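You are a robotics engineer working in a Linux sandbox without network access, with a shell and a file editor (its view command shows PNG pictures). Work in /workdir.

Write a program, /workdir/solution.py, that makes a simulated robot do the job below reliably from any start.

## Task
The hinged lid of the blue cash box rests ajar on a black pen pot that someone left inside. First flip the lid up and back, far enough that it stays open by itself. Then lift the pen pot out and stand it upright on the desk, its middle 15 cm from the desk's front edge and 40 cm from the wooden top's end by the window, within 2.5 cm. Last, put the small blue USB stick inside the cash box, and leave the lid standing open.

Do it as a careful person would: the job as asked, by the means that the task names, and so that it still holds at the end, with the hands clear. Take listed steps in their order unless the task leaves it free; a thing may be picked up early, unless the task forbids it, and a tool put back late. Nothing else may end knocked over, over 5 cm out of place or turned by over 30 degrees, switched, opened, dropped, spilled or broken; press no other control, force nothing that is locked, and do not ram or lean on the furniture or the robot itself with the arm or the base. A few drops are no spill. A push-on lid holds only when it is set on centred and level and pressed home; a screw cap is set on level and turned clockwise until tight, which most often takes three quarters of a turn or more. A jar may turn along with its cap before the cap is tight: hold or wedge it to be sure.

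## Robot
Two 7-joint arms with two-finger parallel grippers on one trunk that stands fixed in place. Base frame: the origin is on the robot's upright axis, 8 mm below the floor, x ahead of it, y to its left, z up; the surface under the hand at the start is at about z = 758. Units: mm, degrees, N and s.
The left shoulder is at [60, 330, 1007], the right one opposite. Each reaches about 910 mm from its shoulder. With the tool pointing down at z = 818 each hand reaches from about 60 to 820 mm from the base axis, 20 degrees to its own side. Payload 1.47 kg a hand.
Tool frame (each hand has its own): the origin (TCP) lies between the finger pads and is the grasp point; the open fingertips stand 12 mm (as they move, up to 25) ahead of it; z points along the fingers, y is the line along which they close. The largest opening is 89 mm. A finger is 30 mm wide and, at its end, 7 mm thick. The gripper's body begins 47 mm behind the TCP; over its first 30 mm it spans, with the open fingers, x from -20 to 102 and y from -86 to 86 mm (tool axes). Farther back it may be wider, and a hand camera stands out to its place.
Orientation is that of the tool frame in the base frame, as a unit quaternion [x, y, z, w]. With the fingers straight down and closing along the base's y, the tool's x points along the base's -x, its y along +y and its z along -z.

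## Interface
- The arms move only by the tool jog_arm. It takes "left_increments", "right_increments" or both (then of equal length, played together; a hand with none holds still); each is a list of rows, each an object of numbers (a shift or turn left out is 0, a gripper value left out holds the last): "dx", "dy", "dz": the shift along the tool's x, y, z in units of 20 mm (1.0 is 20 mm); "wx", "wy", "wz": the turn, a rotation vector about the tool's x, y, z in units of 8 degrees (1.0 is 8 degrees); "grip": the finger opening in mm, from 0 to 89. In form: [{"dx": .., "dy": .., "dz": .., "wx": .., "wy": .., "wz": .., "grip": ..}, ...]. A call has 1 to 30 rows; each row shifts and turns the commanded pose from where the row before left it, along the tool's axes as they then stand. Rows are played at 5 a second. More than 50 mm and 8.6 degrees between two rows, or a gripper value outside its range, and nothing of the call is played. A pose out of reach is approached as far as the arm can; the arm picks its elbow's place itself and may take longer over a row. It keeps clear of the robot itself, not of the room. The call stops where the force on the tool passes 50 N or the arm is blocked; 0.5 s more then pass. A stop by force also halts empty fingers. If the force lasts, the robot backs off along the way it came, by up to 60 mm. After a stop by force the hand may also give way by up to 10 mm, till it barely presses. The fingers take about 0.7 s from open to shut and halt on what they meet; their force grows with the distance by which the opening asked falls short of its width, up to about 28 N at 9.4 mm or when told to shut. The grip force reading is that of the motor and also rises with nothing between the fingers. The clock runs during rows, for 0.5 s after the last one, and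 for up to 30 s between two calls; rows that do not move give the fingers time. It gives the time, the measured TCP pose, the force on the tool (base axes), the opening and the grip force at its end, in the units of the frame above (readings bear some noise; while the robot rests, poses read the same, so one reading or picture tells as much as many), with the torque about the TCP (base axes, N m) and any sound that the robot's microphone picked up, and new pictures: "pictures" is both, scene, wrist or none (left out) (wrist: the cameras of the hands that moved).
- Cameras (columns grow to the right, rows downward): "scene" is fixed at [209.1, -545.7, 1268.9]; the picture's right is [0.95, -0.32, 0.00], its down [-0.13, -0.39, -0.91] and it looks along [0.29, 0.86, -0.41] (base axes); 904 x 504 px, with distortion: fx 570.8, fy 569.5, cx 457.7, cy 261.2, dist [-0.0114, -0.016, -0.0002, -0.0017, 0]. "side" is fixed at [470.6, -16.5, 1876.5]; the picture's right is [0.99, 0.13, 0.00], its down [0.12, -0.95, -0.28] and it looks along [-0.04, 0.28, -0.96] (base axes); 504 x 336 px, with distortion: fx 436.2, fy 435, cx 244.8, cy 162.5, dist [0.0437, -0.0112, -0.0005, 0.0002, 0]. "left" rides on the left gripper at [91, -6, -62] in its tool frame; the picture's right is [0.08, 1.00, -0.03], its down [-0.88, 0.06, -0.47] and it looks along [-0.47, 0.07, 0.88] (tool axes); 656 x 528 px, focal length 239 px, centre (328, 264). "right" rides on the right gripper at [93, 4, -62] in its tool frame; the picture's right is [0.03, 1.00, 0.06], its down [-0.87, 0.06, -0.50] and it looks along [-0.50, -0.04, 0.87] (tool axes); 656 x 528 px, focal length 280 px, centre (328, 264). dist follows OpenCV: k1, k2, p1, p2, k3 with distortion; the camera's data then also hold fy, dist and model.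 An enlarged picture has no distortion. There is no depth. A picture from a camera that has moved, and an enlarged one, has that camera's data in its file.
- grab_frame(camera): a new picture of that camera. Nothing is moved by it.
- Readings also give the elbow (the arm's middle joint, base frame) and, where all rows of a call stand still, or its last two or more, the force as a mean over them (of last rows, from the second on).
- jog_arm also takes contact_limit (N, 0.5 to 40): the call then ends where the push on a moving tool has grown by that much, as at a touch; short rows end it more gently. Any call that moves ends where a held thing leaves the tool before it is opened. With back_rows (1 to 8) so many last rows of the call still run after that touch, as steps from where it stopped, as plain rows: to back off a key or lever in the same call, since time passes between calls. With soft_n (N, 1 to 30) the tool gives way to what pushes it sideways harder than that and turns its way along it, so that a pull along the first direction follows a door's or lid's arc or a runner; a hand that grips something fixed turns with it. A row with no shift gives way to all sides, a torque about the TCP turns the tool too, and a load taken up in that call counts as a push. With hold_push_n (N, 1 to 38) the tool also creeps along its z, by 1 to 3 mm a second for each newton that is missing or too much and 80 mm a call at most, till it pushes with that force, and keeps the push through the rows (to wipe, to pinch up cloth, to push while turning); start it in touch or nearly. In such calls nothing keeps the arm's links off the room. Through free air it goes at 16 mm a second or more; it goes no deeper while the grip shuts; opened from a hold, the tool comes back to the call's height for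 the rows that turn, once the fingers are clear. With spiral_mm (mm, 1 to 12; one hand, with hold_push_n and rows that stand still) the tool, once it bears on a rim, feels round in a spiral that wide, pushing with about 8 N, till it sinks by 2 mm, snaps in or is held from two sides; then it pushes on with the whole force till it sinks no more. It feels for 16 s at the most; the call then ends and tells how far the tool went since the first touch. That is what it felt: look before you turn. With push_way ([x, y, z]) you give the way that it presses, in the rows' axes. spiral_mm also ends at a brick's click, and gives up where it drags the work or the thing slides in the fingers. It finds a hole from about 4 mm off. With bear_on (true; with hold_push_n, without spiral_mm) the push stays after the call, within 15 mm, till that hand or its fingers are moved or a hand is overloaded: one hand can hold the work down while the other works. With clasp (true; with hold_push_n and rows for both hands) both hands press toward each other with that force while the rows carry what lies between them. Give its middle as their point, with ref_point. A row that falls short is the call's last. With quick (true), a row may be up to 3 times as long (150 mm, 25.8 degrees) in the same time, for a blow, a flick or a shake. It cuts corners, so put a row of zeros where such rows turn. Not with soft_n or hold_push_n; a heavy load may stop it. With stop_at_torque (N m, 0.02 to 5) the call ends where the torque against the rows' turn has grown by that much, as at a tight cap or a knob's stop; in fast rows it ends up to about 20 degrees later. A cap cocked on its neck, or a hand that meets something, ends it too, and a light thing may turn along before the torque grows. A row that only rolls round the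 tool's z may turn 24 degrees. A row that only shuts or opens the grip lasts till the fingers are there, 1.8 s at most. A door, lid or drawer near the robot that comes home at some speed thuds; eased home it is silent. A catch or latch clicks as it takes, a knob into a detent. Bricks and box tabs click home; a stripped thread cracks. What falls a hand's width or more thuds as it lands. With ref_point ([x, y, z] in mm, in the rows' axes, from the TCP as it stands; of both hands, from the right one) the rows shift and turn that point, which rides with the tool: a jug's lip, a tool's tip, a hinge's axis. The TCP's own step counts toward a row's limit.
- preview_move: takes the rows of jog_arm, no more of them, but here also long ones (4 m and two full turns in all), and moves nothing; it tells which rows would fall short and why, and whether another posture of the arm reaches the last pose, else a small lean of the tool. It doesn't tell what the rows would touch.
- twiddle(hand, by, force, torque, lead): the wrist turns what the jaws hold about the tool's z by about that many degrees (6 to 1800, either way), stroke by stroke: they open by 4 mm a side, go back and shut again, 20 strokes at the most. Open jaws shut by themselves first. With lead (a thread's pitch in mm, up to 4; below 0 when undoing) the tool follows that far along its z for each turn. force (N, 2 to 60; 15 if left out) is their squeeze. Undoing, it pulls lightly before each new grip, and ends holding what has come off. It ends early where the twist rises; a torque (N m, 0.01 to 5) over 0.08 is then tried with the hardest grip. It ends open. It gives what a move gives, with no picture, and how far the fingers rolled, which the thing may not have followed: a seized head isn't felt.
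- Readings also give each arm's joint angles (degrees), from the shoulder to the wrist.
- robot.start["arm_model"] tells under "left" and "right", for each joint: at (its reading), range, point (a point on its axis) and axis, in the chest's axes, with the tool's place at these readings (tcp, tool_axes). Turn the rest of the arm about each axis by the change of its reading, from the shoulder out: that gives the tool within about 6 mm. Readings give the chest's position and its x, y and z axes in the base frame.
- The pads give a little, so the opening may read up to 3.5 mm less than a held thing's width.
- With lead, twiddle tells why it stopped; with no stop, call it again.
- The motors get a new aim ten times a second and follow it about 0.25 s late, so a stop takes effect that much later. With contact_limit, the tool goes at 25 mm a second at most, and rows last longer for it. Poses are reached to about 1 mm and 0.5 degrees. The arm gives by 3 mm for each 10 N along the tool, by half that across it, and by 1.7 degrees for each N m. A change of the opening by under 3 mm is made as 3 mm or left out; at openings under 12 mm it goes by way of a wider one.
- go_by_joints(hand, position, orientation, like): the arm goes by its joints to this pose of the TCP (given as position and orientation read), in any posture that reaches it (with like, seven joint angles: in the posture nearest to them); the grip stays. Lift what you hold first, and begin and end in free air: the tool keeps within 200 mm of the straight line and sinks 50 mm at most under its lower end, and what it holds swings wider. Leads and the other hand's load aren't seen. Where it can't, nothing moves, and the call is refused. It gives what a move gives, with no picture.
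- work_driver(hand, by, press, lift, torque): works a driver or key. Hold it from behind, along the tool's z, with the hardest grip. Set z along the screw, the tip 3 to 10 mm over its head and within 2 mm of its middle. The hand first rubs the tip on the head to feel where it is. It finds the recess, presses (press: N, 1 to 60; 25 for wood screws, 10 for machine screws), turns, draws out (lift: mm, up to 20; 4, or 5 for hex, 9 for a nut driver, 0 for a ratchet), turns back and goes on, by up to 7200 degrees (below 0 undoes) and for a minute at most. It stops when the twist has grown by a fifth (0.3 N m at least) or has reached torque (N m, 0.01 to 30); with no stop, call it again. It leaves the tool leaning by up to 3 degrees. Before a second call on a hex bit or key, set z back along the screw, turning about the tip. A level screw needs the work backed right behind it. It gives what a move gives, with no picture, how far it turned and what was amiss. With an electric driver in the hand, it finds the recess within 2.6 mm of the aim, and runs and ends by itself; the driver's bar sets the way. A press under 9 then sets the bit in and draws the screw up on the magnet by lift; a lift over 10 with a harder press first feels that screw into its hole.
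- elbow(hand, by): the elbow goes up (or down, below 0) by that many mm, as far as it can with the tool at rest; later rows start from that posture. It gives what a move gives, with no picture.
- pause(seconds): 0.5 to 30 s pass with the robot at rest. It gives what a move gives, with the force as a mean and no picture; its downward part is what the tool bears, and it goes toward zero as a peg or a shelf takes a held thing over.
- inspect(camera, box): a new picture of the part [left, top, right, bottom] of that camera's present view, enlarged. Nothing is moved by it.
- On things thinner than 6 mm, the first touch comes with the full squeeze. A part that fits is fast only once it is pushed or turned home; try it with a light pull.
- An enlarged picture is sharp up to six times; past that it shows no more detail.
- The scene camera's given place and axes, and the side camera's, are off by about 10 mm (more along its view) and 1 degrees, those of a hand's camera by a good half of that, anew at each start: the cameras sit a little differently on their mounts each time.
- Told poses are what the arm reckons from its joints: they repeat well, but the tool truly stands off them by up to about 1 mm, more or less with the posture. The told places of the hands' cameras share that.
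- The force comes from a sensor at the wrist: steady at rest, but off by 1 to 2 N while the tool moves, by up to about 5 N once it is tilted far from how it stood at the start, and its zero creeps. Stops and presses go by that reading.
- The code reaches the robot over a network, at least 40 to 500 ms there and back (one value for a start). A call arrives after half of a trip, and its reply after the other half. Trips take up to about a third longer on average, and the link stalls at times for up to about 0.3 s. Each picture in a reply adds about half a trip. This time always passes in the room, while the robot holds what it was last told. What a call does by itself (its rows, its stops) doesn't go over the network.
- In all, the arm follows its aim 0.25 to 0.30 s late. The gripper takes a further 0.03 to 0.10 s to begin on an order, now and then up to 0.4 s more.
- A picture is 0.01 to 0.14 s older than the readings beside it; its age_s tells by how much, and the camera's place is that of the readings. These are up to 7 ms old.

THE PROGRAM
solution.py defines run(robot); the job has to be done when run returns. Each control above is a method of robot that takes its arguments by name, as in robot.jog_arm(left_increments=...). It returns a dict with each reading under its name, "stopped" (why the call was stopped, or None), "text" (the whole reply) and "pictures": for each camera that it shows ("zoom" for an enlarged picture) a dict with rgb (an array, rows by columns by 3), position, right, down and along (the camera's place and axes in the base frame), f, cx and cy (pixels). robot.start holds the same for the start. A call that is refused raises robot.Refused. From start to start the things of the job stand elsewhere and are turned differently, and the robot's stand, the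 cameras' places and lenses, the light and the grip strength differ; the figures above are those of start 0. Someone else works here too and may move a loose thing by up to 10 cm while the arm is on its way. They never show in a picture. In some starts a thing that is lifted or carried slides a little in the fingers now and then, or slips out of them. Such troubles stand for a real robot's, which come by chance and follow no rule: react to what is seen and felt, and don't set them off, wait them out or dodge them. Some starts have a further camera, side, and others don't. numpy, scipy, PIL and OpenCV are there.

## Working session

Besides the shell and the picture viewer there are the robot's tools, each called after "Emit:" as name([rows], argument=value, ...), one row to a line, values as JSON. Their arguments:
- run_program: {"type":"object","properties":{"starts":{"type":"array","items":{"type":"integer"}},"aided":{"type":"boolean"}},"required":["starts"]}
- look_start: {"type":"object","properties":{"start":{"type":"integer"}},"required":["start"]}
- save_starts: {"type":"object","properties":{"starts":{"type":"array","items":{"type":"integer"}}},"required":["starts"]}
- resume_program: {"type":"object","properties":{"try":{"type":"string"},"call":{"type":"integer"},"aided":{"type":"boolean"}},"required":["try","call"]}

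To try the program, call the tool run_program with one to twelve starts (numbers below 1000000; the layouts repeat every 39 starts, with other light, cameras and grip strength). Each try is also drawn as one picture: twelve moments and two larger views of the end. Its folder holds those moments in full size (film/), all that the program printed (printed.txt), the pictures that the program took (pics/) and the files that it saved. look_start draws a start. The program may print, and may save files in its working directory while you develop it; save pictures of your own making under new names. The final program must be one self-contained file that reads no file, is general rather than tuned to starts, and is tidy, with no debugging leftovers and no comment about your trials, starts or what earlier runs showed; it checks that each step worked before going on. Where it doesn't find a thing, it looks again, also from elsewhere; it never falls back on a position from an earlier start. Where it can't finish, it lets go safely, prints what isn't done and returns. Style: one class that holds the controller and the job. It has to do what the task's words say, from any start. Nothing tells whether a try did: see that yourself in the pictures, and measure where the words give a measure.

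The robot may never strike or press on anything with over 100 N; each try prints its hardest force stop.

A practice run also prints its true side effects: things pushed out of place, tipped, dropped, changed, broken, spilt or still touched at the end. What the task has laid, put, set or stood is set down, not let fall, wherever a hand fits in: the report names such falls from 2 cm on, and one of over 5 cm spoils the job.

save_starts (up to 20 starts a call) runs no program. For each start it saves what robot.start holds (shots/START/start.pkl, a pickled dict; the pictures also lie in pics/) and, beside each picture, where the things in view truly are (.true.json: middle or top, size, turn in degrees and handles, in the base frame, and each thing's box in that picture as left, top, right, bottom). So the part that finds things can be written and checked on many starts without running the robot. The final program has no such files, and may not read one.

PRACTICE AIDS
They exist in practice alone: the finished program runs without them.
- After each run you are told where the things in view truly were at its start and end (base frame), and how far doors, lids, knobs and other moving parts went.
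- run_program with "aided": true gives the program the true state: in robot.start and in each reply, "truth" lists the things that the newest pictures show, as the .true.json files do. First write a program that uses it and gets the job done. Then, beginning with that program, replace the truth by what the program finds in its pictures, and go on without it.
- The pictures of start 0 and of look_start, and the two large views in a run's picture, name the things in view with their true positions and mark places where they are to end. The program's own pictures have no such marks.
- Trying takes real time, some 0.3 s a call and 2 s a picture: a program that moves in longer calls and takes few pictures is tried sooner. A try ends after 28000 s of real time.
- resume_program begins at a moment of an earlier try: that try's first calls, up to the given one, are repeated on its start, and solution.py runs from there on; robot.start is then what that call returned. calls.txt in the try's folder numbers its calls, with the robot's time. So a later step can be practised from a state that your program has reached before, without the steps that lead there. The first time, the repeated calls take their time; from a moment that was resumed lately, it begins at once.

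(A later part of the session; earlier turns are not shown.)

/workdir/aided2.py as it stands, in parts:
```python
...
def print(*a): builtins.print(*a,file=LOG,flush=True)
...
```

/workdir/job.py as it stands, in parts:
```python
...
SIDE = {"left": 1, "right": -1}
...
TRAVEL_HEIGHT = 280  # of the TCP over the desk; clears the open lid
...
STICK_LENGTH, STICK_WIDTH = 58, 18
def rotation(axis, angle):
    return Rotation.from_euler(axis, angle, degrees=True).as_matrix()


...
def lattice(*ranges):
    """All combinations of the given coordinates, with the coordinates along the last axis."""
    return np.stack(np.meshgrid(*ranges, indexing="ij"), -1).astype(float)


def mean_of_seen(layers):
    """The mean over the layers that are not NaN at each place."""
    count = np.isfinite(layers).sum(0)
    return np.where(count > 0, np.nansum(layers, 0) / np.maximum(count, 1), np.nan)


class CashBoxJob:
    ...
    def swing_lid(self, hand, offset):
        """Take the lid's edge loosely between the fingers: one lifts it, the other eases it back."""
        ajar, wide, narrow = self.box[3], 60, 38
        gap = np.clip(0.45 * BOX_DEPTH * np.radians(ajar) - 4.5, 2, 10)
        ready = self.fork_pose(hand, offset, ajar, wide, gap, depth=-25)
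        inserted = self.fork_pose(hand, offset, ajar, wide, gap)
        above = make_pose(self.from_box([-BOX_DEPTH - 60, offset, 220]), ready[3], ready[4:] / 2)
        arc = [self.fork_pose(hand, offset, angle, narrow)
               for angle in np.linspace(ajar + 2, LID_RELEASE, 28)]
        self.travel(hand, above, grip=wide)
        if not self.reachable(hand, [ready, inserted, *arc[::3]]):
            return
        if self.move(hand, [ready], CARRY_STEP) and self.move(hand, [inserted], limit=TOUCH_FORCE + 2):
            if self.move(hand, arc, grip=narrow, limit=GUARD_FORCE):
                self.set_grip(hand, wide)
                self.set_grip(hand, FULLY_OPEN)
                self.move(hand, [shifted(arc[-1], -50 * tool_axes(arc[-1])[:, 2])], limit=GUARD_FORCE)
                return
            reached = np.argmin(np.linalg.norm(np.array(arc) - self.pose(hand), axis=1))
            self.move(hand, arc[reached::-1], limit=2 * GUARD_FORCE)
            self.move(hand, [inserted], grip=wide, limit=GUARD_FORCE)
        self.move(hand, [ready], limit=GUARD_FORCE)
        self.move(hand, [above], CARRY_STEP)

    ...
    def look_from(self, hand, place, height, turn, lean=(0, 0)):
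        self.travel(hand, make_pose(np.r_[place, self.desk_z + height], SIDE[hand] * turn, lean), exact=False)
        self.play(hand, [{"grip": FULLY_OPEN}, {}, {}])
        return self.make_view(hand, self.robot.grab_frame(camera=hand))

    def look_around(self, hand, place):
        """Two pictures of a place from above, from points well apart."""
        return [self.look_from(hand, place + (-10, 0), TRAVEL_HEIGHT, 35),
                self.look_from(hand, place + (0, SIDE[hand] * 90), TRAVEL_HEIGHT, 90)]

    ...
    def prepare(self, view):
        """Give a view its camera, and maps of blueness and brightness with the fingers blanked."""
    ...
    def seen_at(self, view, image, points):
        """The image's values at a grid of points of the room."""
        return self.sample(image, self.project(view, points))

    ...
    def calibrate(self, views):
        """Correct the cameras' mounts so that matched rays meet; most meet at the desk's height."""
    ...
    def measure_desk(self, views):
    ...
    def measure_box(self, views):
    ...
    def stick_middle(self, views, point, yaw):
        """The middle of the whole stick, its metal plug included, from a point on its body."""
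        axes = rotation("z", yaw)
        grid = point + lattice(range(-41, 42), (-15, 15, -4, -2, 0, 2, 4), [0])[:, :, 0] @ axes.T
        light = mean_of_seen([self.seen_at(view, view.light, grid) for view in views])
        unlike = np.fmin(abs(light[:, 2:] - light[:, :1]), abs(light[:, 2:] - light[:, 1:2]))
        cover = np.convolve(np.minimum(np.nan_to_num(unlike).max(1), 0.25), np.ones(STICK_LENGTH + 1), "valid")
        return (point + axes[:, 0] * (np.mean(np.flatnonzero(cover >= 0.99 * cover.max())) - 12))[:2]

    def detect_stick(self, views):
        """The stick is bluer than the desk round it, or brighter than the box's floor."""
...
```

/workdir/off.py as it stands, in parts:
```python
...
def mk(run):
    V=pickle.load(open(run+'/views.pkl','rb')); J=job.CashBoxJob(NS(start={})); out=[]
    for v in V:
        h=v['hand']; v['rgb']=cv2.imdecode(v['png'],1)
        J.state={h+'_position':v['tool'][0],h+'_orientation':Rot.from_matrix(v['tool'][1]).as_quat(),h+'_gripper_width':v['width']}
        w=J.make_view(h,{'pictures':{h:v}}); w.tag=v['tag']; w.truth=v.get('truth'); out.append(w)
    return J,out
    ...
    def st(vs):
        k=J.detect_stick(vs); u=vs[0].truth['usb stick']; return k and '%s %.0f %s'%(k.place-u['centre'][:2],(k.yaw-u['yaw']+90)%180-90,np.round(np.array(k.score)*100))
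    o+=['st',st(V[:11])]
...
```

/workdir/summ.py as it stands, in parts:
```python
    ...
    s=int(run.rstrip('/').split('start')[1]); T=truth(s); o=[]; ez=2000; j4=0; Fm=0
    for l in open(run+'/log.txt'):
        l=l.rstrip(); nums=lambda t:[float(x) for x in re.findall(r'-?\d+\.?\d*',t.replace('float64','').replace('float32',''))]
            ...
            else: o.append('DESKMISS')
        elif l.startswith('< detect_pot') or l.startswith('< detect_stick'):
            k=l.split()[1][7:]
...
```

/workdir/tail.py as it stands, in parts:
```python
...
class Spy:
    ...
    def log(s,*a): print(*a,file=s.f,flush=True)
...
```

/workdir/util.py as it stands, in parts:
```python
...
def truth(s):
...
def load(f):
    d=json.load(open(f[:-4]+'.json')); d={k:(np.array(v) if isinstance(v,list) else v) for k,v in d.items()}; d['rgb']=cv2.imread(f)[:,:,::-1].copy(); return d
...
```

View /workdir/viz/t.png

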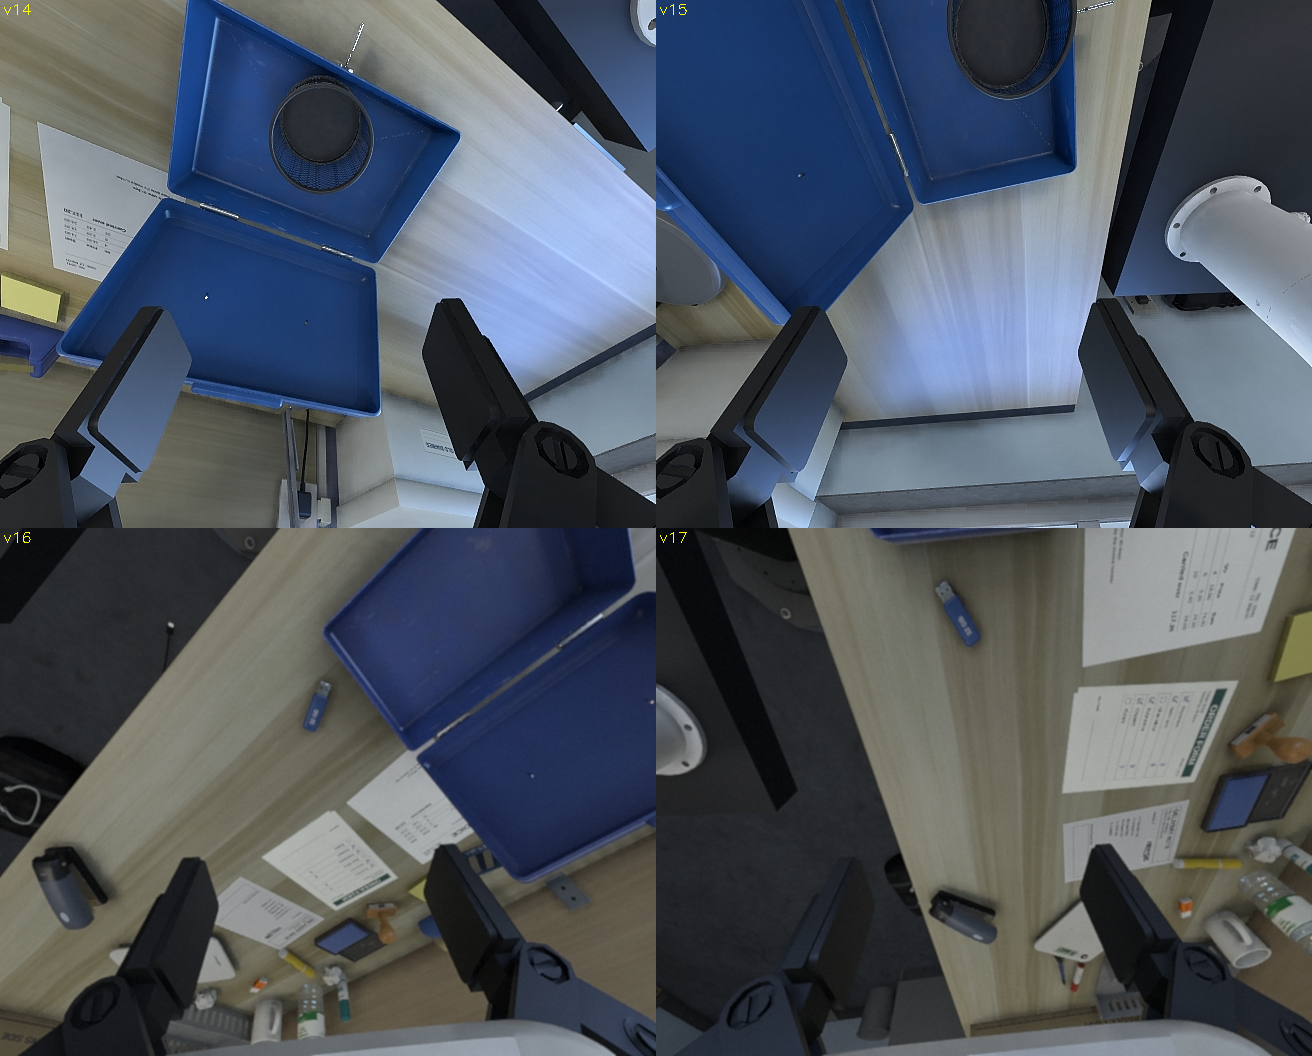

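```bash
cd /workdir && cat > patches.py <<'E'
import sys,os
from off import *
P=pickle.load(open('patches.pkl','rb')) if os.path.exists('patches.pkl') else {}
for run in sys.argv[1:]:
    J,V=mk(run); J.calibrate(V[:10]); [J.prepare(v) for v in V]; J.measure_box(V[:10]); J.measure_desk(V[:10]); J.box[3]=105
    last=None; n=0
    for l in open(run+'/log.txt'):
        if l.startswith('  view'): last=int(l.split()[1])
        if l.startswith('> confirm'): break
        if l.startswith('< detect_stick') and last>10 and 'place' in l:
            vs=V[last-1:last+1]; u=vs[1].truth['usb stick']; got=[]
            J.stick_middle=lambda views,p,yaw: got.append((p,yaw)) or p[:2]
            k=J.detect_stick(vs)
            if not got: continue
            p,yaw=got[0]; ax=job.rotation('z',yaw); grid=p+job.lattice(range(-50,51),range(-22,23),[0])[:,:,0]@ax.T
            P[run,last]=dict(inside=k.inside,off=((u['centre']-p)@ax)[:2],dyaw=(yaw-u['yaw']+90)%180-90,size=u['size'],rgb=[J.seen_at(v,v.picture['rgb'].astype(np.float32),grid) for v in vs],light=[J.seen_at(v,v.light,grid) for v in vs],blue=[J.seen_at(v,v.blue,grid) for v in vs])
pickle.dump(P,open('patches.pkl','wb'))
ims=[]
for k,p in sorted(P.items(),key=lambda x:x[1]['inside']):
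    im=np.nan_to_num(np.hstack(p['rgb']))[:,:,::-1]; im=np.clip(im*130/im.mean(),0,255).astype(np.uint8); im=cv2.resize(im,None,fx=1.6,fy=1.6); y=int((50+p['off'][0])*1.6); cv2.line(im,(0,y),(10,y),(0,0,255),1); cv2.putText(im,k[0].split('start')[1],(0,12),0,0.4,(0,255,255)); ims.append(im)
while len(ims)%9: ims.append(ims[0]*0)
cv2.imwrite('viz/t.png',np.vstack([np.hstack(ims[i:i+9]) for i in range(0,len(ims),9)]))
print([(p['inside'],p['off'].round().tolist()) for p in P.values()])
E
python3 patches.py runs/006_* runs/007_*
```

```text
[(False, [-5.0, -0.0]), (True, [11.0, -0.0]), (False, [-7.0, -0.0]), (True, [14.0, -2.0]), (False, [3.0, -2.0]), (True, [11.0, -1.0]), (False, [5.0, 0.0]), (True, [-1.0, -2.0]), (False, [-4.0, -1.0]), (False, [-5.0, -1.0]), (False, [-5.0, -0.0]), (False, [-6.0, -0.0]), (True, [1.0, -0.0]), (False, [-2.0, 1.0]), (True, [3.0, 2.0]), (False, [-3.0, 0.0]), (False, [-4.0, -0.0]), (True, [7.0, -0.0]), (False, [-5.0, 1.0]), (True, [8.0, -1.0]), (False, [-4.0, 0.0]), (True, [7.0, 1.0]), (False, [3.0, -0.0]), (True, [-1.0, -1.0]), (False, [2.0, -1.0]), (True, [19.0, 4.0])]
```

View /workdir/viz/t.png

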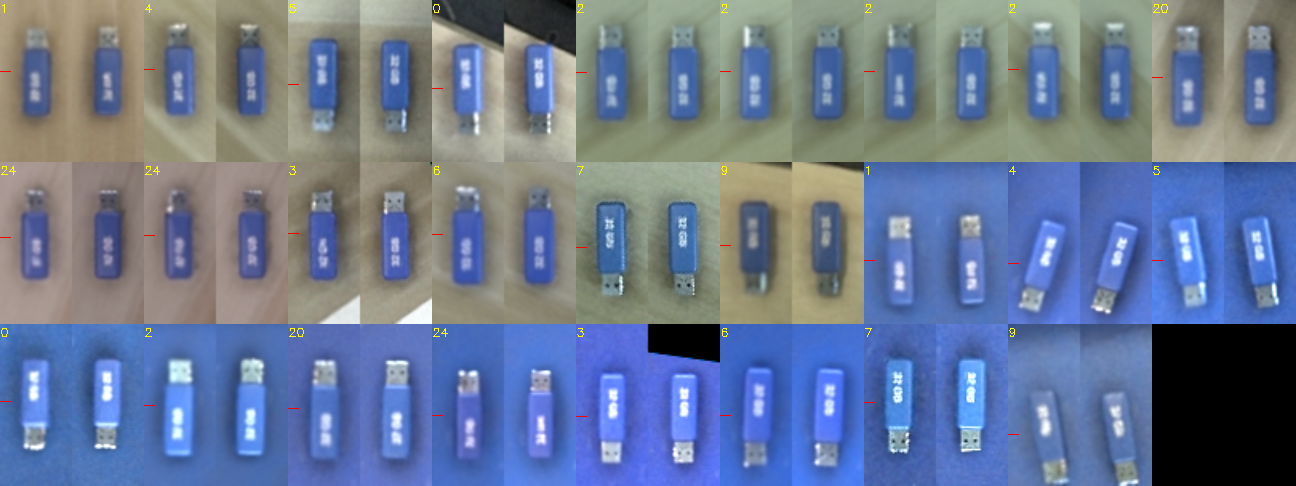

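```bash
cd /workdir && cat > pt2.py <<'E'
import pickle,numpy as np,job,itertools
P=pickle.load(open('patches.pkl','rb'))
def est(p,wl,wb,wt,clip,L=58):
    f={}
    for k in('light','blue'):
        im=job.mean_of_seen(np.array(p[k])); mid=im[:,18:27]; l=im[:,5:10].mean(1,keepdims=True); r=im[:,35:40].mean(1,keepdims=True)
        f[k]=np.nan_to_num(np.fmin(abs(mid-l),abs(mid-r)).mean(1))
    t=np.nan_to_num(np.mean([np.std(v[:,15:30],1) for v in p['light']],0))
    u=np.minimum(wl*f['light']+wb*f['blue']+wt*t,clip)
    c=np.convolve(u,np.ones(L+1),'valid'); 
    return np.mean(np.flatnonzero(c>=0.99*c.max()))-(50-L/2)-p['off'][0]
R=[]
for a in itertools.product((0,0.15,0.3),(1,),(0,0.3,0.6),(0.05,0.08,0.12,0.2)):
    e=np.array([est(p,*a) for p in P.values()]); i=np.array([p['inside'] for p in P.values()])
    R.append((round(np.sqrt((e**2).mean()),1),a,abs(e[~i]).max().round(1),abs(e[i]).max().round(1)))
for r in sorted(R)[:30]: print(*r)
E
python3 pt2.py
```

```text
2.2 (0.3, 1, 0.6, 0.08) 4.8 5.5
2.3 (0.15, 1, 0.3, 0.2) 3.3 7.5
2.3 (0.15, 1, 0.6, 0.12) 5.3 7.5
2.3 (0.15, 1, 0.6, 0.2) 5.3 7.5
2.3 (0.3, 1, 0, 0.12) 4.3 8.0
2.3 (0.3, 1, 0.3, 0.12) 4.8 8.0
2.3 (0.3, 1, 0.3, 0.2) 4.8 7.5
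2.3 (0.3, 1, 0.6, 0.2) 5.3 7.0
2.4 (0, 1, 0.6, 0.08) 5.8 8.5
2.4 (0, 1, 0.6, 0.2) 3.8 7.5
2.4 (0.15, 1, 0.3, 0.05) 5.3 6.5
2.4 (0.15, 1, 0.3, 0.08) 5.3 8.5
2.4 (0.15, 1, 0.3, 0.12) 5.3 8.0
2.4 (0.15, 1, 0.6, 0.08) 5.3 9.0
2.4 (0.3, 1, 0.3, 0.08) 4.8 8.5
2.4 (0.3, 1, 0.6, 0.12) 5.3 8.0
2.5 (0, 1, 0.6, 0.12) 5.8 8.0
2.5 (0.15, 1, 0, 0.08) 3.8 8.5
2.5 (0.15, 1, 0, 0.12) 2.9 8.0
2.5 (0.3, 1, 0, 0.08) 4.3 9.0
2.5 (0.3, 1, 0, 0.2) 3.9 7.5
2.6 (0.15, 1, 0, 0.2) 3.4 8.0
2.7 (0, 1, 0.3, 0.12) 3.3 8.0
2.7 (0, 1, 0.3, 0.2) 2.9 8.0
2.7 (0, 1, 0.6, 0.05) 5.8 10.0
2.8 (0, 1, 0.3, 0.08) 5.3 8.5
2.8 (0.15, 1, 0, 0.05) 4.8 10.0
2.8 (0.15, 1, 0.6, 0.05) 5.7 4.4
2.9 (0.3, 1, 0, 0.05) 4.3 7.0
2.9 (0.3, 1, 0.3, 0.05) 4.8 4.9
```

```bash
cd /workdir && python3 - <<'E'
s=open('job.py').read()
def rep(a,b):
    global s
    assert s.count(a)==1,a
    s=s.replace(a,b)
rep("""        light = mean_of_seen([self.seen_at(view, view.light, grid) for view in views])
        unlike = np.fmin(abs(light[:, 2:] - light[:, :1]), abs(light[:, 2:] - light[:, 1:2]))
        cover = np.convolve(np.minimum(np.nan_to_num(unlike).max(1), 0.25), np.ones(STICK_LENGTH + 1), "valid")
""","""        tint = mean_of_seen([[self.seen_at(view, image, grid) for image in (view.blue, view.light / 4)]
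                             for view in views])
        unlike = np.fmin(abs(tint[..., 2:] - tint[..., :1]), abs(tint[..., 2:] - tint[..., 1:2])).mean(2).sum(0)
        cover = np.convolve(np.minimum(np.nan_to_num(unlike), 0.13), np.ones(STICK_LENGTH + 1), "valid")
""")
rep("self.look_from(hand, place + (0, SIDE[hand] * 90), TRAVEL_HEIGHT, 90)]","self.look_from(hand, place + (0, SIDE[hand] * 30), TRAVEL_HEIGHT, 115)]")
rep("ajar, wide, narrow = self.box[3], 60, 38","ajar, wide, narrow = self.box[3], 60, 46")
open('job.py','w').write(s)
E
cat job.py tail.py > solution.py; python3 -c "import solution"; python3 off.py runs/005_start35 runs/005_start13
```

```text
35 rough [ -8.6 -11.7] box [-0.6  0.3  0.1  0.4] 1.0 goal [-0.8  2.7] st [0.2 2.6] -1 [32.] lid 105.9 [0.95, 0.91] 
   pot [ 2.   2.   1.5 -4.8] 0.62 [ 0.5 -1.   1.5 -3.3] 0.85 st [-2.5  4.8] -0 [35.  9.] [-2.2  2.1] 2 [ 7. 22.] 10
13 rough [-2.5 10. ] box [-1.4  0.1 -0.2  0.2] 0.996 goal [1.4 0.8] st [0.1 5.3] -1 [29.] lid 106.1 [0.94, 0.95] 
   pot [ 0.5 -1.   2.  -1.8] 0.65 [ 2.   0.5  2.  -2.8] 1.01 st [0.8 3.2] 0 [30.  0.] [-0.7 -2.8] -4 [ 6. 33.] 10
```

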